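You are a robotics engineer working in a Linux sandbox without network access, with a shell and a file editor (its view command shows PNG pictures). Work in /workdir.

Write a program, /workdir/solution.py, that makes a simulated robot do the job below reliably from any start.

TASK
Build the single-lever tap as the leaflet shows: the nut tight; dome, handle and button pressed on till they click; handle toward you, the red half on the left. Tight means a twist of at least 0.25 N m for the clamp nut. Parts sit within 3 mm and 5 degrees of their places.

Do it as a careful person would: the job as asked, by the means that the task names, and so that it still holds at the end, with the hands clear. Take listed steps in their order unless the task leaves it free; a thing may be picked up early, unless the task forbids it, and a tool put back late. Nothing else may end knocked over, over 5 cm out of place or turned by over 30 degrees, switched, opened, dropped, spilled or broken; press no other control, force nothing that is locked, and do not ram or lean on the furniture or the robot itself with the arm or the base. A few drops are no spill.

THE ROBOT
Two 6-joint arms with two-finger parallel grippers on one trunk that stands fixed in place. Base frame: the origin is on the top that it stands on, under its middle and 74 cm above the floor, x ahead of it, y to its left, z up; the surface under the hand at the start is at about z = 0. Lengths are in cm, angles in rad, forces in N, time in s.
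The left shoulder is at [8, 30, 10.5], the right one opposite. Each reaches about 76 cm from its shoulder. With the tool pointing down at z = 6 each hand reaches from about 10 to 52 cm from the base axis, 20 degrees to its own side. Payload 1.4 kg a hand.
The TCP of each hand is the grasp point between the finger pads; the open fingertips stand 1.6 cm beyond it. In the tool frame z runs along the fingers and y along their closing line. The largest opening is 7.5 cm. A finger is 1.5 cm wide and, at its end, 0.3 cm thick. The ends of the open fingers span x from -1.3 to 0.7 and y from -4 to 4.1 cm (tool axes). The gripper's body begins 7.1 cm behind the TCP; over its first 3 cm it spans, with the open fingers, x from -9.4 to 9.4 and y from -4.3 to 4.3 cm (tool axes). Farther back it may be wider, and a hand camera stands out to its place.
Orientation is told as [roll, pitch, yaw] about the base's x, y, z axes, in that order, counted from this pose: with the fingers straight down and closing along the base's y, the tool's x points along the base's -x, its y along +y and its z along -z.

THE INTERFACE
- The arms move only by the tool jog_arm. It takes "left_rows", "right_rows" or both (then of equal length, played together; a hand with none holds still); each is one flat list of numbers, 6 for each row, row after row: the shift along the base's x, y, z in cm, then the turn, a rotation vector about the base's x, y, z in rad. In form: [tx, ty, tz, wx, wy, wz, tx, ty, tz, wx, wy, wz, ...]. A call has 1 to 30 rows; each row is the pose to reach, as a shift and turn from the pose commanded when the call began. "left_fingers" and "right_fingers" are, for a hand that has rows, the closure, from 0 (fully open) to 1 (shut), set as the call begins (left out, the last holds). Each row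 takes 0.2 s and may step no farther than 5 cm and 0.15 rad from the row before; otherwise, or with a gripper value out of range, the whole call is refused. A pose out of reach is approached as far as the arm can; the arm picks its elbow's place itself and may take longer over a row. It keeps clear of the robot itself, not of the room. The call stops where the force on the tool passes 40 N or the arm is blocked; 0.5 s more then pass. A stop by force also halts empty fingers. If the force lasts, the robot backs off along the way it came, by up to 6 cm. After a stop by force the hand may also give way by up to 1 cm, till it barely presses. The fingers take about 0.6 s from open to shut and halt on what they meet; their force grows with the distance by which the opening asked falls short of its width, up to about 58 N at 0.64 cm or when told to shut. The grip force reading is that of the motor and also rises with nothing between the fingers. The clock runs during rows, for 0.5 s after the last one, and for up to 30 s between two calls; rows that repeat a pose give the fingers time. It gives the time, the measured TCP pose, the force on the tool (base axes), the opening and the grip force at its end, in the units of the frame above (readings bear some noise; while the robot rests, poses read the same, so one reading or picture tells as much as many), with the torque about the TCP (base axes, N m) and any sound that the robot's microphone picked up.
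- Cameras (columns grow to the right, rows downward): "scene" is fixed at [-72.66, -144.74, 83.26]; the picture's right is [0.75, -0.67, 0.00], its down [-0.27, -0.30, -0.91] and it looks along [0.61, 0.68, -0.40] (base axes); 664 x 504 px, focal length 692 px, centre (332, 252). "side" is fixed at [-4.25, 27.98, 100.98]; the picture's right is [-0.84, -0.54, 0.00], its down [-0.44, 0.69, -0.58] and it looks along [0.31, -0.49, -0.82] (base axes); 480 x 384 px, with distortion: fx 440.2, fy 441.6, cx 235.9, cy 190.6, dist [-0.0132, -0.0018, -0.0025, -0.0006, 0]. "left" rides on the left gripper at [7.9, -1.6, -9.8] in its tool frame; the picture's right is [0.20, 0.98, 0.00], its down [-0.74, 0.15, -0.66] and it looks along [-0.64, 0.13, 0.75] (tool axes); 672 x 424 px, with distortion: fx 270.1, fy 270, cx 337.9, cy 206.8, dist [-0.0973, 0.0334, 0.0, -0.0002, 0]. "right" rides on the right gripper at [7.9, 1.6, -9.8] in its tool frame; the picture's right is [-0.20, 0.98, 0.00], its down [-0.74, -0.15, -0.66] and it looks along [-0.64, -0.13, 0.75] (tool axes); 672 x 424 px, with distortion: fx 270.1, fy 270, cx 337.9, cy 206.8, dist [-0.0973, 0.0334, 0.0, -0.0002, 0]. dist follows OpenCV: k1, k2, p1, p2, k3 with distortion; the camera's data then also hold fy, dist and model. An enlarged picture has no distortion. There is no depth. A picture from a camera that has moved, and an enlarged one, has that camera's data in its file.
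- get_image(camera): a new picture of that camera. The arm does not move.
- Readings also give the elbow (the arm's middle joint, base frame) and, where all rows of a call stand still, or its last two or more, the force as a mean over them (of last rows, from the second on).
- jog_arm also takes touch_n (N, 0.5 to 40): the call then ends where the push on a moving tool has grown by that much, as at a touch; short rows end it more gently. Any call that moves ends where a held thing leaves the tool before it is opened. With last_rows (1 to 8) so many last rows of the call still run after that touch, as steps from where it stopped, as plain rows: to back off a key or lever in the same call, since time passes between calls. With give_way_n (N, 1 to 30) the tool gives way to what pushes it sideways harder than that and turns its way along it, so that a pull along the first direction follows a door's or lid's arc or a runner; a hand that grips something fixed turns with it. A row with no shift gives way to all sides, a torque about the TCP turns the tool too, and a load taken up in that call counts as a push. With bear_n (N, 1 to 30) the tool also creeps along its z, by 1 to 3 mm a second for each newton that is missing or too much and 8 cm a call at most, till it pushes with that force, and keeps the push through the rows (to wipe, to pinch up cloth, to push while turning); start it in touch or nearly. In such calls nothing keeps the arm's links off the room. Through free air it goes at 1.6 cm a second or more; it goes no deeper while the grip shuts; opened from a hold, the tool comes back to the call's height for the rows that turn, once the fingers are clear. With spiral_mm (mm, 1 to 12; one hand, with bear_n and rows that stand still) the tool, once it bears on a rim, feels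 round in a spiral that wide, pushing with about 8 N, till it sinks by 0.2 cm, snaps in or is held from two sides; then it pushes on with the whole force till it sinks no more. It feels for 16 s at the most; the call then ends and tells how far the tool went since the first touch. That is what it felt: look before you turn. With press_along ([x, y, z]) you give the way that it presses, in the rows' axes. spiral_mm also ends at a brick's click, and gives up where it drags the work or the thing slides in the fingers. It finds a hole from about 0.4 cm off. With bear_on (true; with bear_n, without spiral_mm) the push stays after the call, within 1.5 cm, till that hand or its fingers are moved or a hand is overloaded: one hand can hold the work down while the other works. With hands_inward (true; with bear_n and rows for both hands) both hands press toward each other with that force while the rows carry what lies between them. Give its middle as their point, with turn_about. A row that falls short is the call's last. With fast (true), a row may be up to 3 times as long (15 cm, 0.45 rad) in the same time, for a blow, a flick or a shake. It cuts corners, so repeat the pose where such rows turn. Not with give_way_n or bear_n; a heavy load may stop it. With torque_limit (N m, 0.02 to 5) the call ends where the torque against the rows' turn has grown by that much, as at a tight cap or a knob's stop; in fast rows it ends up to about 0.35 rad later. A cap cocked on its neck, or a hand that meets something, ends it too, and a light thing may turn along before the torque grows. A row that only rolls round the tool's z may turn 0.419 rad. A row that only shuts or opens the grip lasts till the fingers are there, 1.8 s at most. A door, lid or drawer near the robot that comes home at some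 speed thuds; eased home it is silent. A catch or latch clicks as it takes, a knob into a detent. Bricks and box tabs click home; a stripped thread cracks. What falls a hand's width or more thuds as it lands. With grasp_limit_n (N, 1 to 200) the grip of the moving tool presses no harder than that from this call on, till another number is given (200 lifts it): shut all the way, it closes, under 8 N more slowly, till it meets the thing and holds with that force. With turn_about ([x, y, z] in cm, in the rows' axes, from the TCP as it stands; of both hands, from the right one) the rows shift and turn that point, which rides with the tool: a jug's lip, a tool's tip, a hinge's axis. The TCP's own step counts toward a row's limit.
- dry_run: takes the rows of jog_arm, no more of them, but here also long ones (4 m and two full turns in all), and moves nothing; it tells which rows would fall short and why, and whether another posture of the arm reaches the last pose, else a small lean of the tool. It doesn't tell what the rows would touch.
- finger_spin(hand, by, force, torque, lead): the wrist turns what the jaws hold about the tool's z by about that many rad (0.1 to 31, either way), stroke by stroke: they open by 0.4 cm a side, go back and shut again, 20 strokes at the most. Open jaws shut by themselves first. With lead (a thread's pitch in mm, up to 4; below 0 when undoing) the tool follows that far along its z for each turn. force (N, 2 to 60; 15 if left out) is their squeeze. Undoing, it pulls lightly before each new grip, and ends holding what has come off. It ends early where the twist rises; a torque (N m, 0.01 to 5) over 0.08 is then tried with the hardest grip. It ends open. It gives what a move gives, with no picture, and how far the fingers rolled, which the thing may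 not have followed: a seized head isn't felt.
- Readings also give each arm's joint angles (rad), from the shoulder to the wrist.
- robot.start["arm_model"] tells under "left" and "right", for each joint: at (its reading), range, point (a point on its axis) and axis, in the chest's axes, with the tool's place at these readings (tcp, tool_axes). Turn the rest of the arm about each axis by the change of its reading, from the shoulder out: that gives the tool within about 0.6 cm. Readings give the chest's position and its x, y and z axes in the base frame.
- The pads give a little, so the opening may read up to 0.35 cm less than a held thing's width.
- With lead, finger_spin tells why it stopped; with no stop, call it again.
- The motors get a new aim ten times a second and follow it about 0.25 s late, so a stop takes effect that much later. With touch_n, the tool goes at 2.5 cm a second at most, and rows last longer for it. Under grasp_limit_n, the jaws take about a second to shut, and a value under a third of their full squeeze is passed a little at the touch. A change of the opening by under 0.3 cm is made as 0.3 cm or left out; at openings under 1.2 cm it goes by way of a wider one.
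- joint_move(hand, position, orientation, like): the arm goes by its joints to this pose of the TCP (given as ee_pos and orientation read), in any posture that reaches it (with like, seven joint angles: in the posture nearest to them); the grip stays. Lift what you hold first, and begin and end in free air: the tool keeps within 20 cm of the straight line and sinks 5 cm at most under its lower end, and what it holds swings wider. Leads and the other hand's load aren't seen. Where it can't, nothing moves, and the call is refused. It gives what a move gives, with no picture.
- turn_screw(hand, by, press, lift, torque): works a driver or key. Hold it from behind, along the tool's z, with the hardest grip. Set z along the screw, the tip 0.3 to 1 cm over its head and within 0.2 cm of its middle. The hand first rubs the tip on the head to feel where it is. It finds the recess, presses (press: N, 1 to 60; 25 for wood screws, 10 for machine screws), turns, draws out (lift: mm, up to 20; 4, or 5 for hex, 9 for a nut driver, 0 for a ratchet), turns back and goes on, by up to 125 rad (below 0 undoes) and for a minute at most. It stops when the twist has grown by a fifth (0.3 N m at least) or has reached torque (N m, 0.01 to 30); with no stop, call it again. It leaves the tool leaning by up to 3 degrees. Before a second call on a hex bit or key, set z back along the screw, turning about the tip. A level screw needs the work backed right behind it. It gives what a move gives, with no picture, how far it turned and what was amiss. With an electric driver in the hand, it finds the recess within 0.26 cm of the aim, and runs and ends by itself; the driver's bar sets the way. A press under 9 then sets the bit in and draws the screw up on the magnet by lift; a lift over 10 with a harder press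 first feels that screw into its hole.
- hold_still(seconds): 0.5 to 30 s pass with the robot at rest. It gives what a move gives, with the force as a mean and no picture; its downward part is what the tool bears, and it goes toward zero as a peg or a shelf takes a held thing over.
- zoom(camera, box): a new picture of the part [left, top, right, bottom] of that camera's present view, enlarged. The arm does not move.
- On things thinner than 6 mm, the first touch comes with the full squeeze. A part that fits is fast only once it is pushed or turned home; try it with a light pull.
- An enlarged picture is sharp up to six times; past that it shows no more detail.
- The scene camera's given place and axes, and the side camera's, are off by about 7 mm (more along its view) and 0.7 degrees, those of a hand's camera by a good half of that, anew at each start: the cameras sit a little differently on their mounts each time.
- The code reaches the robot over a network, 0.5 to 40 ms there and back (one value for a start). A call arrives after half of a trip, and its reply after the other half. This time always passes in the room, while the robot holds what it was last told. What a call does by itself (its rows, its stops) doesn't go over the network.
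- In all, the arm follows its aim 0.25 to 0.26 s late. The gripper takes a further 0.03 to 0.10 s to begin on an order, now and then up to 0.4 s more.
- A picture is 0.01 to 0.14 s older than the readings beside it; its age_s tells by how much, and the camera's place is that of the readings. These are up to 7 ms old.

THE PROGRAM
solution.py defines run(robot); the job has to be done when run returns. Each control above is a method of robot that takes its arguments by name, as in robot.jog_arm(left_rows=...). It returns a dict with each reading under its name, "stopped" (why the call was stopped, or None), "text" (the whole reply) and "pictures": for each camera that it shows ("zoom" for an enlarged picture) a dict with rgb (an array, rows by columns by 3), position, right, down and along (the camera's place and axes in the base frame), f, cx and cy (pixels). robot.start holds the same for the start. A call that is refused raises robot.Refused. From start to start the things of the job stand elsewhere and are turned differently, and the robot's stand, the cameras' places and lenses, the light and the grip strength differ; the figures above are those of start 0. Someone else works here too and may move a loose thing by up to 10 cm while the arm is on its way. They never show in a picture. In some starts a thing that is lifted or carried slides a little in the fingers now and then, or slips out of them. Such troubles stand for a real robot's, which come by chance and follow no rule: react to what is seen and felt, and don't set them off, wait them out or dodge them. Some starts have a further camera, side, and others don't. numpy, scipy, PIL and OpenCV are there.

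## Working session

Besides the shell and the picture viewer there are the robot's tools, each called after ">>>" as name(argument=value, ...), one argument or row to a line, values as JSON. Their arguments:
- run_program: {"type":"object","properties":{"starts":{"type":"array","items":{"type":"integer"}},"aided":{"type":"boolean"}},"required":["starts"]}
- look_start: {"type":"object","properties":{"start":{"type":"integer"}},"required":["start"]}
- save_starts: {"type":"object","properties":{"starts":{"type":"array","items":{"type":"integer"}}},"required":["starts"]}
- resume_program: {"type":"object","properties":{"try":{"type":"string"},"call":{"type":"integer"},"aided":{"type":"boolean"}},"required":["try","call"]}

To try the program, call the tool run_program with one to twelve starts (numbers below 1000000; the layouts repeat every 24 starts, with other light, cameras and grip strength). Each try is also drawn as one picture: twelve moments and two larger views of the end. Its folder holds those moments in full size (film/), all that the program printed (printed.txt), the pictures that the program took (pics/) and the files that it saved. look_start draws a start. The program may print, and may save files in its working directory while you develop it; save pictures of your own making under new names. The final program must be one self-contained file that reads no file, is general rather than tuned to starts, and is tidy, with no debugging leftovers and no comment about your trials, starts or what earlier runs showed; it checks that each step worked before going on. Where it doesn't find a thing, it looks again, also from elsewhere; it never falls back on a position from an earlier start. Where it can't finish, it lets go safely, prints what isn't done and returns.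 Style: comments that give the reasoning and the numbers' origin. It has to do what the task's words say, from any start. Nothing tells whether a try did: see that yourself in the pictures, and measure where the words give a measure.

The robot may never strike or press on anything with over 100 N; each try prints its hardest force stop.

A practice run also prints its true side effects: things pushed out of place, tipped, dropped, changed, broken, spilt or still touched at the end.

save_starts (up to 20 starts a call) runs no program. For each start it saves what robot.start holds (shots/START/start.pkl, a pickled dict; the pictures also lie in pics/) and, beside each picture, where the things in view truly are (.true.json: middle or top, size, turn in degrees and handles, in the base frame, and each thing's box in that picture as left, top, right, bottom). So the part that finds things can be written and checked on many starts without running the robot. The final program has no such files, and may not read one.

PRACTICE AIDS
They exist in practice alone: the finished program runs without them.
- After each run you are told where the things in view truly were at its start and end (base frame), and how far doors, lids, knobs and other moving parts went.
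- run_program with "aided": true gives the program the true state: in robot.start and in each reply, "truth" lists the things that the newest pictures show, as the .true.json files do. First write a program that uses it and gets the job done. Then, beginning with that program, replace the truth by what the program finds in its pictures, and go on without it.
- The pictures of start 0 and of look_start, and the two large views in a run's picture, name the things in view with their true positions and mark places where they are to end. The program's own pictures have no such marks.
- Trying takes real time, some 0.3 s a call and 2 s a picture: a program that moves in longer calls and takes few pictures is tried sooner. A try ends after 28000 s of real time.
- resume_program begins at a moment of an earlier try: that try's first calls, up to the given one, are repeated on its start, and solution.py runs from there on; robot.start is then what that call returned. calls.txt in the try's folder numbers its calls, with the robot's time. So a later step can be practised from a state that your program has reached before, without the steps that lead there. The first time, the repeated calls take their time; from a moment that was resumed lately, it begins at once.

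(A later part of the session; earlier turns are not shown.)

```bash
cd /workdir && cat src/g_cell.py src/b_mesh.py; ls runs/036_start53/pics | head -40; ls runs/036_start53
```

```text
# ------------------------------------------------------------- the workplace
CLAMPED = spread(0.005, 0.0005)


class Thing:
    """Something on the table. T is its pose when last seen, `quality` how well that is borne out, and
    `blur` by how many cm it may be off; `rival` is set where another turn would look the same.
    It has `tumbled` if it fell or was let go tipped. `refuted` lists where a close look didn't find it,
    and `failures` the plans to take it that came to nothing.
    """
    # Right fits in enlarged pictures score about 0.7 to 0.95, wrong ones up to 0.6.
    SURE = 0.68

    def __init__(self, kind):
        self.kind, self.T, self.quality, self.blur = kind, None, 0.0, math.inf
        self.rival, self.tumbled, self.refuted, self.failures = False, False, [], []

    @property
    def sure(self):
        return self.quality >= self.SURE


class Cell:
    """The robot and what it knows of its surroundings."""

    def __init__(self, robot):
        self.robot, self.readings = robot, robot.start
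        self.calibration = Calibration()
        self.arms = [Arm(self, name) for name in ("left", "right")]
        self.things = [Thing(kind) for kind in [*SOLIDS, "glide ring"] if kind != "tap"]
        self.leaflet = next(thing for thing in self.things if thing.kind == "leaflet")
        # Till the work begins, things lie as they were laid out; later they may have fallen over.
        self.tap_found, self.disturbed = False, False
        self.walls, self.clicks, self.chance = [], 0, np.random.default_rng(0)
        self.steps = [Step(*row) for row in STEPS]
        self.stack = {}  # the parts that are on the tap, with their poses in its axes

    def call(self, name, **arguments):
        try:
            reply = getattr(self.robot, name)(**arguments)
        except self.robot.Refused as refusal:
            raise Setback(f"{name} was refused: {refusal}") from None
        if "left_ee_pos" in reply:
            self.readings = reply
        heard = [line for line in reply["text"].splitlines() if line.startswith("heard")]
        self.clicks += any("snap" in line or "click" in line for line in heard)
        return reply

    @property
    def tap(self):
        return self.calibration.tap_pose()

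    def other(self, arm):
        return self.arms[arm is self.arms[0]]

    def step_for(self, kind):
        return next(step for step in self.steps if step.kind == kind)

    def pose_of(self, thing):
        return self.tap @ self.stack[thing] if thing in self.stack else thing.T

    def loose(self, but=None):
        taken = [but, *(arm.held for arm in self.arms), *self.stack]
        return [thing for thing in self.things if thing.T is not None and thing not in taken]

    def standing(self, but=None):
        """(kind, pose) of all that stands on the table."""
        fitted = [(thing.kind, self.tap @ T) for thing, T in self.stack.items() if thing is not but]
        return [("tap", self.tap)] * self.tap_found + fitted + [(thing.kind, thing.T) for thing in self.loose(but)]

    def space(self, arm=None, but=None, other_at=None):
        """What an arm must keep clear of, the other arm included: where it is, or at the angles `other_at`."""
        solids = [s for kind, T in self.standing(but) for s in solids_at(kind, T)] + self.walls
        # Each arm stands on a plate.
        solids += [cuboid((-4.5, -10.5, 0), (4.5, 10.5, 2.2), flat_pose(*a.kin.base)) for a in self.arms]
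        rods = list(MAST)
        if arm:
            other = self.other(arm)
            q = other.read_angles() if other_at is None else other_at
            rods += arm_rods(other.kin, q)
            solids.append(cuboid((-10.5, -7.5, -10), (2.5, 7.5, 2.6), other.true_pose(q)))
        return Space(solids + [capsule(a, b, r + 1.5) for a, b, r in rods])

    def tap_shapes(self, but=None):
        """The tap as far as it is built: one shape for all that is round its axis or fixed, and the
        (shape, pose) of tube, stem and lever, which may swivel and so tell nothing of its place."""
        parts = [(pieces_of(thing.kind, 48), T) for thing, T in self.stack.items() if thing is not but]
        return (Shape(*pieces_of("tap", 48), *(moved(pieces[0], T) for pieces, T in parts)),
                [(Shape(*pieces[1:]), self.tap @ T) for pieces, T in parts if pieces[1:]])

    # ---- measuring with a hand's camera
    def doubt(self, arm, T, freedom, on_tap=False):
        """Covariance of where a thing at T may seem to be: the arm's errors and its own freedom."""
        J = self.calibration.sensitivity(arm, T, on_tap)
        return J @ self.calibration.P @ J.T + freedom

    def learn(self, arm, view, fit, freedom, on_tap=False):
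        """Corrects the calibration by the fit of a standing thing; gives its pose in the new frame."""
        in_camera, tap = inv(view.T) @ fit.T, self.tap
        J = self.calibration.sensitivity(arm, fit.prior, on_tap)
        self.calibration.update(J, J @ self.calibration.P @ J.T + freedom, gap(fit.T, fit.prior), fit.covariance)
        # Loose things were placed by pictures that held the tap too, so they keep their places beside it.
        for thing in self.loose():
            thing.T = self.tap @ inv(tap) @ thing.T
        view.T = arm.true_pose() @ arm.mount
        return view.T @ in_camera

    def measure_tap(self, arm, view, but=None):
        shape, others = self.tap_shapes(but)
        others += [(shape_of(arm.held.kind), arm.held_pose)] if arm.held else []
        others += [(shape_of(but.kind), self.tap @ self.stack[but])] if but else []
        fit = search(view, shape, [self.tap], self.doubt(arm, self.tap, CLAMPED, True), others)
        if fit.score > 0.5 and fit.count >= 40 and fit.surprise < 40:
            self.learn(arm, view, fit, CLAMPED, True)

    def measure_held(self, arm, view):
        """Fits the held part; tells whether it shows.

        Between the pads it can shift, turn about their closing line, and roll about its axis or its
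        tube. If it doesn't fit well where it was, it is looked for five times as far, and then swung round.
        Each fit starts from how the part was gripped, or lay after its last slide, so that the small
        errors of the fits can't add up.
        """
        tool, kind = arm.true_pose(), arm.held.kind
        T = tool @ arm.as_gripped
        to_world = np.kron(np.eye(2), tool[:3, :3])
        to_world[:3, 3:] = np.cross(tool[:3, :3].T, T[:3, 3] - apply(tool, (0, 0, 1))).T
        by_tube = kind == "spout" and arm.held_width < 3
        roll = to_world[:, 3:] @ arm.as_gripped[:3, :3] @ (TUBE_AXES[:, 0] if by_tube else UP)

        def fit_within(scale, pivots, rolls):
            in_tool = np.diag(np.array([0.15 * scale, 0.03, 0.15 * scale, 0.01, 0.035 * scale, 0.01]) ** 2)
            # The handle's turn showed better on the table than it does from so close.
            rolled = 0.01 * scale + 0.02 * (kind != "handle") + max(rolls) / 2
            covariance = to_world @ in_tool @ to_world.T + spread(0.02, 0.003) + np.outer(roll, roll) * rolled ** 2
            poses = [nudged(T, to_world[:, 4] * a + roll * b) for a in pivots for b in rolls]
            return search(view, shape_of(kind), poses, covariance, keep=2 + scale // 2)
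        fit = near = fit_within(1, [0], [0])
        if fit.score < 0.75:
            # Only a tube or a lever shows a roll well enough to be followed far.
            rolls = np.arange(-2, 3) * 0.08 if kind in LEVERED else [0]
            fit = fit.or_better(fit_within(5, np.arange(-4, 5) * 0.09, rolls))
        if fit.score < 0.55:
            fit = fit.or_better(fit_within(5, np.arange(-15, 16) * 0.09, [0]))
        if fit.score < 0.5 or fit.count < 40:
            return False
        arm.in_hand = inv(tool) @ fit.T
        if fit is not near or fit.surprise > 8:
            arm.as_gripped = arm.in_hand
        return True


# ------------------------------------------------------------ ways for an arm
def room(arm, q, balls, space):
    """The least gap between the arm at joint angles (..., 6) and anything else."""
    T, points = arm.kin.chain(q)
    hand = carried(T, balls)
    every = np.concatenate([hand, link_balls(points)], -2)
    # The table's height is known better than the place of any thing, hence the 0.25 cm.
    table = (every[..., 2] - every[..., 3]).min(-1) + 0.25
    return np.minimum(np.minimum(space.clearance(every), table), own_clearance(arm.kin, points, hand))


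def arm_balls(arm):
    balls = hand_balls(arm.opening)
    return balls if arm.held is None else np.concatenate([balls, part_balls(arm.held.kind, arm.in_hand)])


def tucked(arm, heading):
    """Joint angles with the hand drawn in high over the arm's foot; the heading counts toward the other arm."""
    q = arm.kin.inverse(tool_pose((arm.kin.base[0] + 17, arm.kin.base[1], 21.5), 0, 0.35))[0]
    return np.r_[heading, q[1:]]


def path_through(arm, corners, pace):
    """Joint angles along a broken line, `pace` cm apart as measured at the tool and the wrist."""
    fine = np.concatenate([np.linspace(a, b, 12, endpoint=False) for a, b in zip(corners, corners[1:])]
                          + [[corners[-1]]])
    T, points = arm.kin.chain(fine)
    steps = np.maximum.reduce([np.linalg.norm(np.diff(T[:, :3, 3], axis=0), axis=1),
                               np.linalg.norm(np.diff(points[:, 3], axis=0), axis=1),
                               25 * np.abs(np.diff(fine, axis=0)).max(1)])
    way = np.r_[0, np.cumsum(steps + 1e-9)]
    at = way[-1] * eased(math.ceil(way[-1] / pace) + 3)
    return np.stack([np.interp(at, way, fine[:, j]) for j in range(6)], 1), way[-1]


def find_way(arm, goal):
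    """Corners of a way in joint space to the angles `goal`: straight, or over raised and drawn-in postures."""
    start, space, balls = arm.read_angles(), arm.cell.space(arm), arm_balls(arm)
    ends = room(arm, np.array([start, goal]), balls, space)

    def via(q, rise, draw):
        q = q - rise * np.eye(6)[1]
        return np.clip(q + draw * (np.r_[tucked(arm, q[0])[:5], q[5]] - q), *(arm.kin.limits + (0.06, -0.06)).T)

    def cost(corners):
        path, length = path_through(arm, corners, 2.0)
        gaps = room(arm, path, balls, space)
        if gaps.min() < min(0.6, ends.min() - 0.05):
            return math.inf
        # The soft arm trails and cuts corners by up to 2 cm, so narrower places count against a way.
        return length + 6 * (np.maximum(3.0 - gaps, 0) ** 2).sum()

    ways = [[start, goal]] + [[start, via(start, rise, draw), via(goal, rise, draw), goal]
                              for rise in (0.1, 0.22, 0.4, 0.65) for draw in (0, 0.5, 1)]
    ways += [[start, via(start, rise, 0), via(start, rise, 1), via(goal, rise, 1), via(goal, rise, 0), goal]
             for rise in (0.15, 0.4)]
    costs = [cost(way) for way in ways]
    chance = arm.cell.chance
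    while min(costs) == math.inf and len(ways) < 400:
        middle = [via(q + chance.normal(0, 0.25, 6), *chance.uniform(0, (0.7, 1))) for q in (start, goal)]
        ways.append([start, *middle, goal])
        costs.append(cost(ways[-1]))
    if min(costs) == math.inf:
        raise Setback("no free way for the arm")
    return ways[int(np.argmin(costs))]


def travel(arm, goal, opening=None):
    """Moves through free air to a true tool pose, or to joint angles."""
    goal = arm.angles(goal) if np.ndim(goal) == 2 else goal
    for _ in range(3):
        corners = [arm.aim, *find_way(arm, goal)[1:]]
        # 3.2 cm a row is 16 cm a second.
        if arm.run(path_through(arm, corners, 3.2)[0], opening) or np.abs(arm.read_angles() - goal).max() < 0.1:
            return
    raise Setback("the arm doesn't get to its place")


def parked(arm):
    """Joint angles with an arm drawn in and turned away from the middle, as far as there is room."""
    candidates = np.array([tucked(arm, a) for a in (-1.1, -0.8, -0.5, -0.2, -1.4, 0, 0.3, 0.6)])
    return candidates[np.minimum(room(arm, candidates, hand_balls(FULL_OPENING), arm.cell.space()), 4).argmax()]


def park(arm):
    goal = parked(arm)
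    if np.abs(goal - arm.read_angles()).max() > 0.1:
        travel(arm, goal)
# --------------------------------------------------------------------- meshes
# A piece is (vertices, quads, material of each quad). A face of HIDDEN material lies inside
# another piece and gives no edge.
HIDDEN, CHROME, BRASS, WOOD, WHITE, BLUE, RED, YELLOW, BLACK, PAPER = range(10)


def loft(rings, materials):
    """Skin over closed outlines; they run upward along the outside, anticlockwise."""
    n = len(rings[0])
    materials = np.broadcast_to(materials, (len(rings) - 1,)) if np.ndim(materials) < 2 else materials
    quads, mats = [], []
    for k in range(len(rings) - 1):
        for i in range(n):
            j = (i + 1) % n
            quads.append((k * n + i, k * n + j, k * n + n + j, k * n + n + i))
            mats.append(materials[k][i] if np.ndim(materials) == 2 else materials[k])
    return np.concatenate(rings), np.array(quads), np.array(mats)


def lathe(profile, materials, n=48):
    a = np.arange(n) * 2 * math.pi / n
    return loft([np.stack([max(r, 1e-3) * np.cos(a), max(r, 1e-3) * np.sin(a), 0 * a + z], 1)
                 for r, z in profile], materials)


def washer(inner, outer, height, bevel_in, bevel_out, material, n=48):
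    return lathe([(inner, 0), (outer, 0), (outer, height - bevel_out), (outer - bevel_out, height),
                  (inner + bevel_in, height), (inner, height - bevel_in), (inner, 0)], material, n)


def block(lo, hi, material, bevel=0.0):
    def outline(z, inset):
        (x0, y0), (x1, y1) = np.add(lo[:2], inset), np.subtract(hi[:2], inset)
        b = max(min(bevel, (x1 - x0) / 2, (y1 - y0) / 2), 1e-4)
        if not bevel:
            return np.array([(x0, y0, z), (x1, y0, z), (x1, y1, z), (x0, y1, z)])
        return np.array([(x0 + b, y0, z), (x1 - b, y0, z), (x1, y0 + b, z), (x1, y1 - b, z),
                         (x1 - b, y1, z), (x0 + b, y1, z), (x0, y1 - b, z), (x0, y0 + b, z)])

    def middle(z):
        return outline(z, 0) * [1e-3, 1e-3, 1] + np.append(np.add(lo[:2], hi[:2]) / 2, 0)
    rings = [outline(lo[2], 0), outline(hi[2], 0)]
    if bevel:
        rings = [outline(lo[2], bevel), outline(lo[2] + bevel, 0), outline(hi[2] - bevel, 0),
                 outline(hi[2], bevel)]
    return loft([middle(lo[2])] + rings + [middle(hi[2])], material)


def rounded_bar(x0, x1, half_width, half_height, material):
    """A flat bar along x with well rounded edges, also at its far end."""
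    r, quarter = 0.75 * half_height, np.linspace(0, math.pi / 2, 4)

    def section(x, radius):
        return np.array([(x, sy * (half_width - r) + radius * math.cos(a), sz * (half_height - r) + radius * math.sin(a))
                         for k, (sy, sz) in enumerate(((1, 1), (-1, 1), (-1, -1), (1, -1)))
                         for a in quarter + k * math.pi / 2])
    rings = [section(x0, r)] + [section(x1 - r + r * math.sin(a), r * math.cos(a) + 1e-3) for a in quarter]
    return loft(rings + [rings[-1] * [1, 1e-3, 1e-3]], material)


def pipe(path, radius, material, n=24):
    """Round tube along a path of (x, z) points, closed at its far end."""
    path = np.array(path, float)
    along = unit(np.gradient(path, axis=0))
    steps = unit(np.diff(path, axis=0))
    along[1:-1] = unit(steps[1:] + steps[:-1])
    a = np.arange(n) * 2 * math.pi / n
    rings = [np.array([x, 0, z]) + radius * (np.outer(np.cos(a), [tz, 0, -tx]) + np.outer(np.sin(a), [0, 1, 0]))
             for (x, z), (tx, tz) in zip(path, along)]
    rings.append(rings[-1].mean(0) + 1e-3 * (rings[-1] - rings[-1].mean(0)))
    return loft(rings, material)


def moved(piece, T):
    return apply(T, piece[0]), piece[1], piece[2]


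class Shape:
    """A mesh that knows which of its edges show in a picture: outlines, creases, colour borders."""

    def __init__(self, *pieces):
        starts = np.cumsum([0] + [len(p[0]) for p in pieces])
        self.vertices = V = np.concatenate([p[0] for p in pieces])
        self.quads = Q = np.concatenate([p[1] + s for p, s in zip(pieces, starts)])
        self.material = np.concatenate([p[2] for p in pieces])
        self.main_faces = len(pieces[0][2])
        cross = np.cross(V[Q[:, 2]] - V[Q[:, 0]], V[Q[:, 3]] - V[Q[:, 1]])
        self.normals, self.centres = unit(cross), V[Q].mean(1)
        self.areas = np.linalg.norm(cross, axis=1) / 2
        # Vertices that coincide within one piece are one vertex, so closed profiles close.
        piece_of = np.repeat(np.arange(len(pieces)), np.diff(starts))
        _, same = np.unique(np.c_[piece_of, np.round(V * 1e5)], axis=0, return_inverse=True)
        same, open_edges, edges = same.ravel(), {}, []
        for f, quad in enumerate(Q.tolist()):
            for a, b in zip(quad, quad[1:] + quad[:1]):
                other = open_edges.pop((same[b], same[a]), None)
                if other is None:
                    open_edges[same[a], same[b]] = f
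                else:
                    edges.append((a, b, f, other))
        E = np.array(edges)
        E = E[(self.material[E[:, 2:]] != HIDDEN).all(1)]
        self.edges, self.edge_faces = E[:, :2], E[:, 2:]
        bend = (self.normals[E[:, 2]] * self.normals[E[:, 3]]).sum(1)
        self.painted = self.material[E[:, 2]] != self.material[E[:, 3]]
        self.creased = bend < math.cos(math.radians(35))
        self.middle = (V.min(0) + V.max(0)) / 2
        self.radius = float(np.linalg.norm(V - self.middle, axis=1).max())

    def facing(self, eye):
        return ((eye - self.centres) * self.normals).sum(1) > 0

    def surface_points(self, spacing):
        """Points strewn over the faces, about `spacing` apart, with their faces."""
        total = np.cumsum(self.areas * (self.material != HIDDEN))
        count = max(int(total[-1] / spacing ** 2), 8)
        face = np.searchsorted(total, (np.arange(count) + 0.5) * total[-1] / count)
        # Steps by the plastic number fill a square evenly without any randomness.
        s, t = ((0.5 + np.outer([0.7548777, 0.5698403], np.arange(count))) % 1)[..., None]
        a, b, c, d = self.vertices[self.quads[face]].transpose(1, 0, 2)
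        return (a * (1 - s) + b * s) * (1 - t) + (d * (1 - s) + c * s) * t, face
000_left.json
000_left.png
000_right.json
000_right.png
000_scene.json
000_scene.png
000_side.json
000_side.png
004_left.json
004_left.png
005_zoom.json
005_zoom.png
006_zoom.json
006_zoom.png
007_zoom.json
007_zoom.png
008_zoom.json
008_zoom.png
009_zoom.json
009_zoom.png
010_zoom.json
010_zoom.png
011_zoom.json
011_zoom.png
012_zoom.json
012_zoom.png
013_zoom.json
013_zoom.png
014_right.json
014_right.png
015_zoom.json
015_zoom.png
016_zoom.json
016_zoom.png
017_zoom.json
017_zoom.png
019_zoom.json
019_zoom.png
020_zoom.json
020_zoom.png
calls.txt
ck_p1.pkl
ck_p10.pkl
ck_p11.pkl
ck_p2.pkl
ck_p3.pkl
ck_p4.pkl
ck_p5.pkl
ck_p6.pkl
ck_p7.pkl
ck_p8.pkl
ck_p9.pkl
film
film.png
o001_004_pegboard.jpg
o002_005_ribbedboard.jpg
o003_006_ribbedboard.jpg
o004_007_spout.jpg
o005_008_spout.jpg
o006_009_dome.jpg
o007_010_dome.jpg
o008_011_handle.jpg
o009_012_handle.jpg
o010_012_scan.jpg
o011_014_tap.jpg
o012_015_spout.jpg
o013_016_basering.jpg
o014_017_cartridge.jpg
o015_018_nut.jpg
o016_019_dome.jpg
o017_020_button.jpg
o018_020_scan.jpg
o019_023_ribbedboard.jpg
o020_024_ribbedboard.jpg
o021_025_glidering.jpg
o022_026_basering.jpg
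o023_026_scan.jpg
o024_029_glidering.jpg
o025_029_scan.jpg
o026_032_spout.jpg
o027_033_spout.jpg
o028_033_scan.jpg
o029_036_scan.jpg
o030_045_basering.jpg
o031_047_basering.jpg
o032_048_tap.jpg
o033_050_basering.jpg
o034_050_basering.jpg
o035_050_tap.jpg
o036_052_basering.jpg
o037_052_tap.jpg
o038_054_basering.jpg
o039_054_tap.jpg
o040_056_basering.jpg
o041_056_tap.jpg
o042_067_tap.jpg
o043_067_basering.jpg
o044_073_scan.jpg
o045_086_glidering.jpg
o046_086_glidering.jpg
o047_088_glidering.jpg
o048_088_glidering.jpg
o049_089_tap.jpg
o050_091_glidering.jpg
o051_091_glidering.jpg
o052_091_tap.jpg
o053_093_glidering.jpg
o054_093_glidering.jpg
o055_093_tap.jpg
o056_095_glidering.jpg
o057_095_glidering.jpg
o058_095_tap.jpg
o059_097_glidering.jpg
o060_097_glidering.jpg
o061_097_tap.jpg
o062_099_glidering.jpg
o063_099_glidering.jpg
o064_099_tap.jpg
o065_101_glidering.jpg
o066_101_glidering.jpg
o067_101_tap.jpg
o068_112_tap.jpg
o069_112_glidering.jpg
o070_115_scan.jpg
o071_128_spout.jpg
o072_128_spout.jpg
o073_131_spout.jpg
o074_141_scan.jpg
o075_154_spout.jpg
o076_154_spout.jpg
o077_156_spout.jpg
o078_156_spout.jpg
o079_168_scan.jpg
o080_178_spout.jpg
o081_180_spout.jpg
o082_181_tap.jpg
o083_183_spout.jpg
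o084_183_spout.jpg
o085_183_tap.jpg
o086_185_spout.jpg
o087_185_spout.jpg
o088_185_tap.jpg
o089_187_spout.jpg
o090_187_spout.jpg
o091_187_tap.jpg
o092_189_spout.jpg
o093_189_spout.jpg
o094_189_tap.jpg
o095_191_spout.jpg
o096_191_spout.jpg
o097_191_tap.jpg
o098_193_spout.jpg
o099_193_spout.jpg
o100_193_tap.jpg
o101_205_tap.jpg
o102_205_spout.jpg
o103_209_scan.jpg
o104_222_glidering.jpg
o105_222_glidering.jpg
o106_224_glidering.jpg
o107_224_glidering.jpg
o108_225_tap.jpg
o109_227_glidering.jpg
o110_227_glidering.jpg
o111_227_tap.jpg
o112_229_glidering.jpg
o113_229_glidering.jpg
o114_229_tap.jpg
o115_231_glidering.jpg
o116_231_glidering.jpg
o117_231_tap.jpg
o118_233_glidering.jpg
o119_233_glidering.jpg
o120_233_tap.jpg
o121_235_glidering.jpg
o122_235_glidering.jpg
o123_235_tap.jpg
o124_241_tap.jpg
o125_241_glidering.jpg
o126_244_scan.jpg
o127_253_cartridge.jpg
o128_255_cartridge.jpg
o129_256_tap.jpg
o130_258_cartridge.jpg
o131_258_tap.jpg
o132_260_cartridge.jpg
o133_260_tap.jpg
o134_262_cartridge.jpg
o135_262_tap.jpg
o136_269_tap.jpg
o137_269_cartridge.jpg
o138_271_scan.jpg
o139_280_nut.jpg
o140_282_nut.jpg
o141_283_tap.jpg
o142_285_nut.jpg
o143_285_tap.jpg
o144_287_nut.jpg
o145_287_tap.jpg
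o146_289_nut.jpg
o147_289_tap.jpg
o148_291_nut.jpg
o149_291_tap.jpg
o150_414_tap.jpg
o151_414_nut.jpg
o152_417_handle.jpg
o153_418_handle.jpg
o154_418_scan.jpg
o155_427_dome.jpg
o156_429_dome.jpg
o157_430_tap.jpg
o158_432_dome.jpg
o159_432_tap.jpg
o160_434_dome.jpg
o161_434_tap.jpg
o162_436_dome.jpg
o163_436_tap.jpg
o164_438_dome.jpg
o165_438_tap.jpg
o166_440_dome.jpg
o167_440_tap.jpg
o168_442_dome.jpg
o169_442_tap.jpg
o170_452_tap.jpg
o171_452_dome.jpg
o172_454_tap.jpg
o173_454_spout.jpg
o174_456_scan.jpg
o175_465_handle.jpg
o176_467_handle.jpg
o177_468_tap.jpg
o178_470_handle.jpg
o179_470_tap.jpg
o180_472_handle.jpg
o181_472_handle.jpg
o182_472_tap.jpg
o183_474_handle.jpg
o184_474_handle.jpg
o185_474_tap.jpg
o186_476_handle.jpg
o187_476_handle.jpg
o188_476_tap.jpg
o189_478_handle.jpg
o190_478_tap.jpg
o191_480_handle.jpg
o192_480_handle.jpg
o193_480_tap.jpg
o194_482_handle.jpg
o195_482_handle.jpg
o196_482_tap.jpg
o197_484_handle.jpg
o198_484_handle.jpg
o199_484_tap.jpg
o200_486_handle.jpg
o201_486_handle.jpg
o202_486_tap.jpg
o203_488_handle.jpg
o204_488_handle.jpg
o205_488_tap.jpg
o206_490_handle.jpg
o207_490_handle.jpg
o208_490_tap.jpg
o209_492_handle.jpg
o210_492_handle.jpg
o211_492_tap.jpg
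o212_494_handle.jpg
o213_494_handle.jpg
o214_494_tap.jpg
o215_496_handle.jpg
o216_496_handle.jpg
o217_496_tap.jpg
o218_498_handle.jpg
o219_498_tap.jpg
o220_500_handle.jpg
o221_500_handle.jpg
o222_500_tap.jpg
o223_502_handle.jpg
o224_502_handle.jpg
o225_502_tap.jpg
o226_504_handle.jpg
o227_504_handle.jpg
o228_504_tap.jpg
o229_506_handle.jpg
o230_506_handle.jpg
o231_506_tap.jpg
o232_508_handle.jpg
o233_508_handle.jpg
o234_508_tap.jpg
o235_510_handle.jpg
o236_510_handle.jpg
o237_510_tap.jpg
o238_512_handle.jpg
o239_512_handle.jpg
o240_512_tap.jpg
o241_514_handle.jpg
o242_514_handle.jpg
o243_514_tap.jpg
o244_516_handle.jpg
o245_516_handle.jpg
o246_516_tap.jpg
o247_518_handle.jpg
o248_518_handle.jpg
o249_518_tap.jpg
o250_520_handle.jpg
o251_522_handle.jpg
o252_532_scan.jpg
o253_542_handle.jpg
o254_544_handle.jpg
o255_545_tap.jpg
o256_547_handle.jpg
o257_547_handle.jpg
o258_547_tap.jpg
o259_549_handle.jpg
o260_549_handle.jpg
o261_549_tap.jpg
o262_559_tap.jpg
o263_559_handle.jpg
o264_561_scan.jpg
o265_570_button.jpg
o266_572_button.jpg
o267_573_tap.jpg
o268_575_button.jpg
o269_575_tap.jpg
o270_577_button.jpg
o271_577_tap.jpg
o272_579_button.jpg
o273_579_tap.jpg
o274_581_button.jpg
o275_581_tap.jpg
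o276_589_tap.jpg
o277_589_button.jpg
o278_591_tap.jpg
o279_591_spout.jpg
out.txt
pics
printed.txt
solution.py
weigh.txt
```

```bash
cd /workdir && ls runs/036_start53/pics | awk -F_ '$1>=460 && $1<=480' | tr '\n' ' '; grep -n "fit handle" runs/036_start53/out.txt | sed -n 1,14p | cut -c1-200; cat src/f_arm.py
```

```text
465_zoom.json 465_zoom.png 467_right.json 467_right.png 468_zoom.json 468_zoom.png 469_zoom.json 469_zoom.png 470_zoom.json 470_zoom.png 473_zoom.json 473_zoom.png 478_zoom.json 478_zoom.png 480_zoom.json 480_zoom.png 13:[11 6s]    fit handle score 0.94 n 240 surprise 0 [ 0.01 -0.02 -0.06  0.09  0.16 -1.07] col 0.93 share 1.00 EX q 0.94 range 52 off 0.9 yaw -0 o8
14:[12 6s]    fit handle score 0.59 n 194 surprise 3 [-2.02  1.16 -0.1   0.25  0.12  3.55] col 0.42 share 1.00 EX q 0.22 range 52 off 0.8 yaw -35 o9
615:[417 743s]    fit handle score 0.81 n 173 surprise 1 [-0.27 -0.09 -0.04 -0.13  0.14  1.24] col 0.95 share 1.00 EX q 0.80 range 40 off 7.5 yaw 7 o152
616:[418 743s]    fit handle score 0.37 n 180 surprise 0 [ 0.01 -0.11  0.   -0.01 -0.01 -0.61] col 0.77 share 0.94 EX q 0.36 range 38 off 8.9 yaw -177 o153
706:[465 831s]    fit handle score 0.82 n 100 surprise 2 [-0.03 -0.03 -0.18 -0.49  0.33 -0.1 ]  o175
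709:[467 834s]    fit handle score 0.88 n 99 surprise 1 [-0.04 -0.01 -0.18 -0.15  0.56  0.07]  o176
713:[470 838s]    fit handle score 0.75 n 214 surprise 2 [-0.03  0.01 -0.18 -0.02  0.55  0.16]  o178
720:[472 842s]    fit handle score 0.75 n 213 surprise 2 [-0.03  0.01 -0.18 -0.02  0.54  0.21]  o180
721:[472 842s]    fit handle score 0.72 n 214 surprise 0 [-0.02  0.02 -0.18 -0.03  0.53  0.2 ]  o181
725:[474 846s]    fit handle score 0.74 n 214 surprise 2 [-0.02  0.01 -0.18  0.01  0.53  0.19]  o183
726:[474 846s]    fit handle score 0.75 n 214 surprise 0 [-0.02  0.02 -0.18  0.    0.53  0.22]  o184
730:[476 850s]    fit handle score 0.72 n 212 surprise 4 [ 0.15  0.05 -0.21 -0.18  0.84 -0.23]  o186
731:[476 850s]    fit handle score 0.61 n 185 surprise 0 [ 0.14  0.05 -0.22 -0.    0.24 -0.33]  o187
735:[478 853s]    fit handle score 0.75 n 222 surprise 2 [-0.04  0.   -0.18 -0.04  0.56  0.2 ]  o189
# -------------------------------------------------------------------- the arms
class Setback(Exception):
    """A step went wrong in a way that a fresh look and another try may mend."""


# The motors act as springs (N m a radian): their readings against the force, on pressing the table.
STIFFNESS = np.array([80.0, 80.0, 80.0, 10.0, 10.0, 10.0])
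# A tremor of about twice each joint's friction (rad) lets the joints come to rest on their aim.
TREMOR = np.array([0.011, 0.012, 0.012, 0.02, 0.014, 0.016])
FULL_OPENING = 7.5
# Only the spout is heavy enough to bend the arm much: its weight (N) and centre, by the joints' wind-up.
SPOUT_WEIGHT, SPOUT_CENTRE = 4.0, (5.4, 0, 4.2)


class Calibration:
    """A Kalman filter for how far each hand truly lies from its readings, and for the tap's place.

    For each arm: 6 joint offsets, 4 sags under its own weight, a lasting error of the camera's
    mount (6) and an error that holds only near the present posture (6).
    """
    SIZE = 22
    LOCAL = np.array([0.07] * 3 + [0.004] * 3)

    def __init__(self):
        self.x = np.r_[np.tile(np.r_[np.zeros(6), 1e-3, 1.5e-3, 8e-3, 7e-3, np.zeros(12)], 2), 0, 0, 0]
        deviation = np.r_[0.012, [0.02] * 5, 1e-3, 1.5e-3, 7e-3, 5e-3, [0.07] * 3, [0.006] * 3, self.LOCAL]
        self.P = np.diag(np.r_[deviation, deviation, 1, 1, 1] ** 2)

    def tap_pose(self, x=None):
        px, py, yaw = (self.x if x is None else x)[-3:]
        return flat_pose(px, py, 0, yaw)

    def set_tap(self, arm, T):
        """Enters the tap where an arm sees it, so that its place shares that arm's errors."""
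        share = -self.sensitivity(arm, T, False)[[0, 1, 5], :-3]
        self.x[-3:] = T[0, 3], T[1, 3], yaw_of(T)
        self.P[-3:, :-3] = share @ self.P[:-3, :-3]
        self.P[:-3, -3:] = self.P[-3:, :-3].T
        self.P[-3:, -3:] = self.P[-3:, :-3] @ share.T + np.diag([0.3, 0.3, 0.02]) ** 2

    def fade(self, arm, moved):
        """The local error is forgotten as the joints move on; any move may take up some play."""
        keep, part = 0.85 * math.exp(-moved / 0.4), slice(arm.offset + 16, arm.offset + 22)
        self.x[part] *= keep
        self.P[part] *= keep
        self.P[:, part] *= keep
        self.P[part, part] += np.diag(self.LOCAL ** 2) * (1 - keep ** 2)

    def sensitivity(self, arm, T, on_tap):
        """How the pose that a thing at T seems to have changes with each number of the filter."""
        q, J = arm.read_angles(), np.zeros((6, len(self.x)))
        now, in_tap = arm.true_pose(q), inv(self.tap_pose()) @ T
        for k in [*range(arm.offset, arm.offset + self.SIZE), *((-3, -2, -1) if on_tap else ())]:
            x = self.x.copy()
            x[k] += 1e-6
            J[:, k] = gap(now @ inv(arm.true_pose(q, x)) @ (self.tap_pose(x) @ in_tap if on_tap else T), T) / 1e-6
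        return J

    def update(self, J, S, seen, covariance):
        """Takes in a fit that began with covariance S, moved by `seen` and ended with `covariance`."""
        gain = self.P @ J.T @ np.linalg.inv(S)
        self.x += gain @ seen
        self.P -= gain @ (S - covariance) @ gain.T
        self.P = (self.P + self.P.T) / 2


class Arm:
    """One arm. Its methods take and give true poses; the calibration turns them into commands."""

    def __init__(self, cell, name):
        self.cell, self.name, start = cell, name, cell.robot.start
        self.side = 1 if name == "left" else -1
        self.offset = Calibration.SIZE * (name == "right")
        self.kin = Kinematics(start["arm_model"][name], np.array(start["chest position"]))
        self.lens = start["pictures"][name]
        self.held, self.held_width, self.load = None, 0.0, 0.0
        self.in_hand = self.as_gripped = np.eye(4)
        self.take_up_load()
        # The camera's place in tool axes as described; fit_mount corrects it.
        s = self.side
        axes = np.array([[0.203 * s, 0.979, 0], [-0.738, 0.153 * s, -0.657], [-0.643, 0.133 * s, 0.754]])
        self.mount = pose(Rotation.from_matrix(axes.T).as_matrix(), (7.9, -1.63 * s, -9.77))

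    # ---- readings
    def reading(self, key):
        return self.cell.readings[f"{self.name}_{key}"]

    def read_pose(self):
        return pose(Rotation.from_euler("xyz", self.reading("orientation")).as_matrix() @ TOOL_DOWN,
                    self.reading("ee_pos"))

    def read_angles(self):
        return self.kin.inverse(self.read_pose())[0]

    @property
    def opening(self):
        return self.reading("opening")

    @property
    def held_pose(self):
        return self.true_pose() @ self.in_hand

    def load_torques(self, q):
        """What the load asks of each joint at the angles (..., 6)."""
        T = self.kin.forward(q[..., None, :] + 1e-5 * np.eye(7, 6))
        energy = self.load / 100 * T[..., 2, :] @ self.in_hand @ (*SPOUT_CENTRE, 1)
        return (energy[..., 6:] - energy[..., :6]) / 1e-5

    def command(self, q):
        """The pose to be sent for joint angles (..., 6): it winds the joints up to bear the load."""
        limits = self.kin.limits + (0.005, -0.005)
        return self.kin.forward(np.clip(q - self.load_torques(q) / STIFFNESS, *limits.T))

    def errors(self, q, x=None):
        """The joints' offsets at this posture, and the error left in tool axes."""
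        x = (self.cell.calibration.x if x is None else x)[self.offset:self.offset + Calibration.SIZE]
        torques = self.kin.weight_torques(q) + (self.load and self.load_torques(q))
        return x[:6] + np.r_[0, x[6:10], 0] * torques, nudged(np.eye(4), x[10:16] + x[16:22])

    def true_pose(self, q=None, x=None):
        q = self.read_angles() if q is None else q
        offsets, rest = self.errors(q, x)
        return self.kin.forward(q + offsets) @ rest

    def angles(self, T, force=0.0):
        """The joint command that brings the tool truly to T, and presses straight down there."""
        offsets, rest = self.errors(self.kin.inverse(T)[0])
        q = self.kin.inverse(T @ inv(rest))[0] - offsets
        if force:
            # The push acts along the axis of the held part, or else through the tool point.
            lever = np.zeros(3) if self.held is None else T[:3, :3] @ self.in_hand[:3, 3] / 100
            J = self.kin.jacobian(q)
            q = q + (J[:3].T @ (-force * UP) / 100 + J[3:].T @ np.cross(lever, -force * UP)) / STIFFNESS
        return q

    # ---- moves
    def run(self, commands, opening=None):
        """Plays joint commands as rows; tells whether it got through them, for a row that is out of
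        reach ends a call. Any stop, by force or for a lost part, is a setback."""
        poses, before = [self.sent], self.read_angles()
        for T in self.command(np.array(commands)):
            last, d = poses[-1], gap(T, poses[-1])
            count = math.ceil(max(norm(d[:3]) / 4.8, norm(d[3:]) / 0.14, 1e-9))
            poses += [nudged(last, d * k / count) for k in range(1, count + 1)]
        poses, through = poses[1:], True
        fingers = {} if opening is None else {f"{self.name}_fingers": float(np.clip(1 - opening / FULL_OPENING, 0, 1))}
        while poses and through:
            now, poses = poses[:30], poses[30:]
            rows = np.concatenate([gap(T, self.sent) for T in now]).tolist()
            reply = self.cell.call("jog_arm", **{f"{self.name}_rows": rows}, **fingers)
            through = not reply["stopped"] and "out of reach" not in reply["text"]
            self.aim, self.sent = commands[-1], now[-1]
        if not through:
            self.take_up_load()
        self.cell.calibration.fade(self, norm(self.read_angles() - before))
        if reply["stopped"]:
            raise Setback(reply["stopped"])
        return through

    def tremble(self, commands, strength, fading):
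        """Plays joint commands with a tremor that fades over the last rows. Its offsets swap their
        sign each row, and are so combined that the tool point hardly moves."""
        signs = np.array(list(itertools.product((1, -1), repeat=6))) * TREMOR
        quiet = signs[np.linalg.norm(signs @ self.kin.jacobian(commands[-1])[:3].T, axis=1).argmin()]
        left = np.arange(len(commands))[::-1]
        self.run(commands + np.outer(strength * np.minimum(left / fading, 1) * (-1) ** left, quiet))

    def line_commands(self, T, speed):
        start = self.true_pose(self.aim)
        d = gap(T, start)
        # 0.2 s a row; a turn counts as the way of a point 15 cm off.
        count = math.ceil(max(norm(d[:3]), 15 * norm(d[3:])) / (0.2 * speed) + 0.5)
        return [self.angles(nudged(start, d * t)) for t in eased(count)]

    def line(self, T, speed=5.0):
        self.tremble(self.line_commands(T, speed), 0.7, 2)

    def steady(self, T, speed=4.0):
        """Goes straight to T and comes to rest there in spite of friction; gives how far it is off."""
        commands = self.line_commands(T, speed)
        self.tremble(commands + commands[-1:] * 9, 1.0, 9)
        return gap(self.true_pose(), T)

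    def take_up_load(self):
        """In free air, what a tremor leaves of the way is sag: from now on the commands make up for it."""
        self.aim = self.read_angles()
        self.sent = self.command(self.aim)

    def settle(self, T, tolerance):
        for attempt in range(3):
            off = self.steady(T)
            if norm(off[:3]) < tolerance and norm(off[3:]) < tolerance / 10:
                return
            if attempt and norm(off[:3]) > 1.0:
                raise Setback("the hand doesn't get to its place")
            self.take_up_load()

    def set_opening(self, opening):
        self.run([self.aim] * 4, opening)

    def set_load(self, load):
        """Takes a weight onto the arm, or leaves it to what the part stands on."""
        if load != self.load:
            self.load = load
            self.run([self.aim] * 2)

    # ---- pictures
    def look(self, at=None, radius=None):
        """A picture of the hand's camera: all of it, or enlarged round a ball at `at`."""
        T = self.true_pose()
        if at is None:
            picture = self.cell.call("get_image", camera=self.name)["pictures"][self.name]
        else:
            box = zoom_box(self.lens, apply(inv(T @ self.mount), at), radius)
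            picture = self.cell.call("zoom", camera=self.name, box=box)["pictures"]["zoom"]
        view = View(picture, T @ self.mount)
        other = self.cell.other(self)
        rods = MAST + arm_rods(other.kin, other.read_angles())
        robot = Shape(*(rod(a, b, r + 1) for a, b, r in rods),
                      *(moved(piece, other.true_pose()) for piece in hand_pieces(other.opening, 1)))
        view.blockers = [(Shape(*hand_pieces(self.opening, 0.12)), inv(self.mount)), (robot, inv(view.T))]
        return view

    def fit_mount(self, picture):
        """Finds where the camera sits on this start from the fingers that it sees; gives the score."""
        view = View(picture, self.mount)
        fingers = Shape(*(finger(self.opening, side, count=6) for side in (1, -1)))
        fingers.creased[:] = False
        best = Fit(np.eye(4))
        for depth in (0, -0.4, 0.4, -0.8, 0.8):
            T = best_slide(view, fingers, pose(p=depth * self.mount[:3, 2]), 20).T
            fit = refine([view], fingers, T, spread(0.35, 0.004), (6, 4, 3, 2, 2), prior=np.eye(4))
            best = max(best, fit, key=lambda f: f.score)
        if best.score > 0.6:
            self.mount = inv(best.T) @ self.mount
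        return best.score


def eased(count):
    """Shares of a way for `count` rows, with a gentle start and end."""
    pace = np.minimum(np.minimum(np.arange(1, count + 1), np.arange(count, 0, -1)) / 2.5, 1)
    return np.cumsum(pace) / pace.sum()


def zoom_box(lens, C, radius):
    """The part of a camera's picture that holds a ball at C (camera axes); six times is its limit."""
    height, width = lens["rgb"].shape[:2]
    x = C[:2] / max(C[2], 1.0)
    k1, k2 = (0, 0) if lens.get("dist") is None else lens["dist"][:2]
    r2 = min(x @ x, 1.5)
    uv = np.array([lens["cx"], lens["cy"]]) + lens["f"] * x * (1 + k1 * r2 + k2 * r2 * r2)
    half = np.clip(lens["f"] * radius / max(C[2], 1.0), height / 12, height / 2 - 1) * np.array([width / height, 1])
    uv = np.clip(uv, half, (width, height) - half)
    return np.r_[uv - half, uv + half].tolist()
```

```bash
cd /workdir && sed -n 455,490p runs/036_start53/calls.txt | cut -c1-150; ls runs/036_start53/pics | tail -30 | tr '\n' ' '; sed -n 696,760p runs/036_start53/out.txt | cut -c1-190; cat tools/rp.py
```

```text
455 812.6 s jog_arm
456 812.7 s get_image
457 813.6 s zoom
458 816.1 s jog_arm
459 818.6 s jog_arm
460 818.7 s zoom
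461 822.0 s jog_arm
462 825.3 s jog_arm
463 826.9 s jog_arm
464 830.6 s jog_arm
465 830.7 s zoom
466 834.2 s jog_arm
467 834.3 s zoom
468 834.4 s zoom
469 838.1 s jog_arm
470 838.1 s zoom
471 841.6 s jog_arm
472 841.7 s zoom
473 845.7 s jog_arm
474 845.8 s zoom
475 849.8 s jog_arm
476 849.8 s zoom
477 853.3 s jog_arm
478 853.3 s zoom
479 856.7 s jog_arm
480 856.7 s zoom
481 861.0 s jog_arm
482 861.0 s zoom
483 865.1 s jog_arm
484 865.2 s zoom
485 868.7 s jog_arm
486 868.8 s zoom
487 872.4 s jog_arm
488 872.4 s zoom
489 876.0 s jog_arm
490 876.1 s zoom
603_zoom.json 603_zoom.png 605_zoom.json 605_zoom.png 616_zoom.json 616_zoom.png 618_right.json 618_right.png 619_zoom.json 619_zoom.png 622_zoom.json 622_zoom.png 627_zoom.json 627_zoom.png 629_zoom.json 629_zoom.png 630_zoom.json 630_zoom.png 632_zoom.json 632_zoom.png 634_zoom.json 634_zoom.png 636_zoom.json 636_zoom.png 638_zoom.json 638_zoom.png 647_zoom.json 647_zoom.png 649_zoom.json 649_zoom.png [457 813s]    TRUE tap handle [50.3, -1.6, 1.7] yaw -50.0 tilt 0 [0.0, 3.4]
[457 813s] plan handle right cost 2.5 final lean 0.60 open 6.3 at [53.02 -0.54] target [-0.   0.  12.7 -0. ]
[457 813s] GRIP handle right cost 2.5 final lean 0.60 open 6.3 at [53.02 -0.54] target [-0.   0.  12.7 -0. ]
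[459 819s]   steady [ 0.03  0.09  0.12  0.23 -0.18 -0.02]
[460 819s] located handle off 0.25 [52.76 -0.51 -0.01]
[460 819s]    TRUE tap handle [50.3, -1.6, 1.7] yaw -50.0 tilt 0 [0.0, 3.4]
[461 822s]   steady [0.01 0.08 0.06 0.02 0.   0.09]
[462 825s]   steady [-0.07 -0.05 -0.12  0.08  0.08 -0.07]
[463 827s] gripped True 4.39 52.1 [ 0.52  0.79  1.2   0.59  1.3  -0.33] [ 0.14  0.04 -0.13 -0.11 -0.25 -0.04]
[464 831s]   steady [-0.28 -0.28 -0.42 -0.6   0.9  -0.05]
[465 831s]    fit handle score 0.82 n 100 surprise 2 [-0.03 -0.03 -0.18 -0.49  0.33 -0.1 ]  o175
[465 831s]    TRUE tap handle [50.0, -1.9, 6.3] yaw -51.0 tilt 1 [4.5, 8.2]
[465 831s] APPROACH handle
[467 834s]    fit handle score 0.88 n 99 surprise 1 [-0.04 -0.01 -0.18 -0.15  0.56  0.07]  o176
[467 834s]    TRUE tap handle [34.2, -5.4, 19.8] yaw -90.0 tilt 1 [17.9, 21.6]
[468 834s]    fit tap score 0.97 n 220 surprise 2 [-0.05  0.03  0.08  0.12  0.17 -0.01]  o177
[469 838s]   steady [ 0.07  0.09  0.05 -0.73 -0.16  0.2 ]
[470 838s]    fit handle score 0.75 n 214 surprise 2 [-0.03  0.01 -0.18 -0.02  0.55  0.16]  o178
[470 838s]    fit tap score 0.79 n 178 surprise 2 [ 0.03 -0.08  0.04 -0.03  0.01 -0.  ]  o179
[470 838s]   see z 15.50 [ 0.05  0.16 -0.57 -0.17  0.28] F [-0.6, 0.1, -1.4] M [0.03, -0.01, 0.0] op 4.39
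[470 838s] done approach False
[470 838s]    TRUE tap handle [34.1, -5.3, 17.1] yaw -90.0 tilt 1 [15.3, 18.9]
[470 838s] SLIDE_ON handle 14.0
[471 842s]   steady [-0.08  0.03  0.04 -0.07  0.07 -0.05]
[472 842s]    fit handle score 0.75 n 213 surprise 2 [-0.03  0.01 -0.18 -0.02  0.54  0.21]  o180
[472 842s]    fit handle score 0.72 n 214 surprise 0 [-0.02  0.02 -0.18 -0.03  0.53  0.2 ]  o181
[472 842s]    fit tap score 0.81 n 193 surprise 2 [-0.03  0.08  0.04  0.08  0.04  0.02]  o182
[472 842s]   see z 14.40 [-0.06 -0.02 -0.16  0.01 -0.02] F [1.4, 0.2, -1.7] M [0.04, 0.0, 0.03] op 4.39
[473 846s]   play to 13.90 F 4 turn 0.00: z 14.01 [ 0.08 -0.14  0.11 -0.03 -0.09] F [0.1, 1.3, 4.5] M [-0.01, -0.03, -0.01] op 4.39
[474 846s]    fit handle score 0.74 n 214 surprise 2 [-0.02  0.01 -0.18  0.01  0.53  0.19]  o183
[474 846s]    fit handle score 0.75 n 214 surprise 0 [-0.02  0.02 -0.18  0.    0.53  0.22]  o184
[474 846s]    fit tap score 0.78 n 193 surprise 6 [-0.03 -0.11 -0.05 -0.06  0.03 -0.  ]  o185
[474 846s]   see z 14.05 [ 0.11 -0.05  0.21 -0.07 -0.1 ] F [0.1, 1.3, 4.5] M [-0.01, -0.03, -0.01] op 4.39
[475 850s]   steady [ 0.07 -0.15 -0.09  0.1   0.04 -0.28]
[476 850s]    fit handle score 0.72 n 212 surprise 4 [ 0.15  0.05 -0.21 -0.18  0.84 -0.23]  o186
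[476 850s]    fit handle score 0.61 n 185 surprise 0 [ 0.14  0.05 -0.22 -0.    0.24 -0.33]  o187
[476 850s]    fit tap score 0.80 n 197 surprise 3 [ 0.01  0.06  0.05  0.06  0.05 -0.  ]  o188
[476 850s]   see z 14.29 [ 0.23 -0.16 -0.16  0.31 -0.7 ] F [-0.7, -0.6, -1.9] M [-0.02, -0.05, -0.03] op 4.39
[477 853s]   steady [-0.05  0.03 -0.02 -0.12 -0.01  0.18]
[478 853s]    fit handle score 0.75 n 222 surprise 2 [-0.04  0.   -0.18 -0.04  0.56  0.2 ]  o189
[478 853s]    fit tap score 0.78 n 193 surprise 0 [-0.01  0.03  0.02  0.04  0.05 -0.  ]  o190
[478 853s]   see z 14.45 [-0.25 -0.03 -0.01 -0.34  0.61] F [-0.2, -1.1, -2.0] M [0.04, 0.02, 0.01] op 4.39
[479 857s]   steady [-0.    0.03  0.14 -0.14 -0.1  -0.02]
[480 857s]    fit handle score 0.74 n 214 surprise 2 [-0.02  0.01 -0.18 -0.01  0.51  0.22]  o191
[480 857s]    fit handle score 0.76 n 216 surprise 0 [-0.02  0.02 -0.18 -0.02  0.52  0.26]  o192
[480 857s]    fit tap score 0.79 n 189 surprise 1 [0.   0.03 0.03 0.04 0.05 0.01]  o193
[480 857s]   see z 14.57 [ 0.01  0.02 -0.16 -0.2  -0.  ] F [-0.8, 0.5, -0.9] M [0.01, 0.01, 0.0] op 4.39
[481 861s]   play to 13.95 F 4 turn 0.00: z 14.00 [0.   0.09 0.4  0.06 0.04] F [-1.2, -2.6, 0.9] M [0.0, -0.03, 0.04] op 4.39
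[482 861s]    fit handle score 0.73 n 213 surprise 4 [ 0.15  0.05 -0.21 -0.24  0.91 -0.14]  o194
[482 861s]    fit handle score 0.60 n 215 surprise 1 [ 0.03  0.04 -0.2  -0.09  0.16 -0.04]  o195
[482 861s]    fit tap score 0.79 n 203 surprise 6 [-0.09  0.03 -0.07 -0.    0.05  0.01]  o196
[482 861s]   see z 14.05 [ 0.25  0.1   0.17  0.4  -0.34] F [-1.2, -2.6, 0.9] M [0.0, -0.03, 0.04] op 4.39
[483 865s]   steady [0.08 0.06 0.03 0.18 0.02 0.11]
[484 865s]    fit handle score 0.74 n 216 surprise 2 [-0.02  0.01 -0.18 -0.02  0.59  0.25]  o197
[484 865s]    fit handle score 0.73 n 217 surprise 0 [-0.03  0.02 -0.18 -0.02  0.59  0.27]  o198
[484 865s]    fit tap score 0.78 n 192 surprise 7 [ 0.05 -0.02  0.1   0.01  0.02  0.  ]  o199
[484 865s]   see z 14.41 [-0.14  0.05  0.4  -0.3   0.5 ] F [-0.2, 0.6, -1.0] M [-0.03, -0.02, 0.01] op 4.39
[485 869s]   steady [-0.04 -0.1  -0.06 -0.11  0.2  -0.07]
[486 869s]    fit handle score 0.72 n 215 surprise 2 [-0.03  0.01 -0.18 -0.03  0.6   0.27]  o200
[486 869s]    fit handle score 0.72 n 215 surprise 0 [-0.04  0.01 -0.18 -0.06  0.6   0.29]  o201
[486 869s]    fit tap score 0.80 n 193 surprise 1 [ 0.   -0.02  0.02  0.01  0.01  0.  ]  o202
[486 869s]   see z 14.37 [-0.06 -0.08 -0.14  0.2  -0.05] F [0.7, -0.3, -1.3] M [0.0, 0.0, -0.02] op 4.39
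[487 872s]   steady [ 0.   -0.01 -0.05  0.1   0.04 -0.03]
[488 872s]    fit handle score 0.72 n 214 surprise 3 [ 0.15  0.05 -0.21 -0.22  0.88 -0.16]  o203
[488 872s]    fit handle score 0.63 n 189 surprise 0 [ 0.09  0.04 -0.21  0.03  0.39 -0.58]  o204
import sys,io; sys.path.insert(0,'/workdir/tools')
from sv import *
class _U(pickle.Unpickler):
    def persistent_load(self,p): return globals()[p[1]] if p[0]=='cls' else None
def load_ck(run,s,tag):
    st,n,clock=_U(open(f'/workdir/runs/{run}_start{s}/ck_{tag}.pkl','rb')).load(); return st
def whole_views(run,s,cell):
    for f in sorted(glob.glob(f'/workdir/runs/{run}_start{s}/pics/*.png')):
        name=f.split('_')[-1][:-4]
        if name not in('left','right') or f.split('/')[-1].startswith('000'): continue
        arm=cell.arms[name=='right']; v=View(load_pic(f))
        v.blockers=[(Shape(*hand_pieces(0,0.12)),inv(arm.mount))]
        yield f.split('/')[-1],arm,v
```

```bash
cd /workdir && python - <<'E'
import cv2,numpy as np
a=cv2.imread('runs/036_start53/pics/478_zoom.png'); b=cv2.imread('runs/036_start53/o189_478_handle.jpg'); c=cv2.imread('runs/036_start53/o186_476_handle.jpg')
print(a.shape,b.shape)
h=a.shape[0]
b=cv2.resize(b,(a.shape[1],h)); c=cv2.resize(c,(a.shape[1],h))
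cv2.imwrite('/tmp/m.png',cv2.resize(np.vstack([np.hstack([a,b]),np.hstack([c,cv2.imread('runs/036_start53/pics/465_zoom.png')])]),None,fx=1.3,fy=1.3,interpolation=cv2.INTER_CUBIC))
E
```

```text
(422, 672, 3) (422, 672, 3)
```

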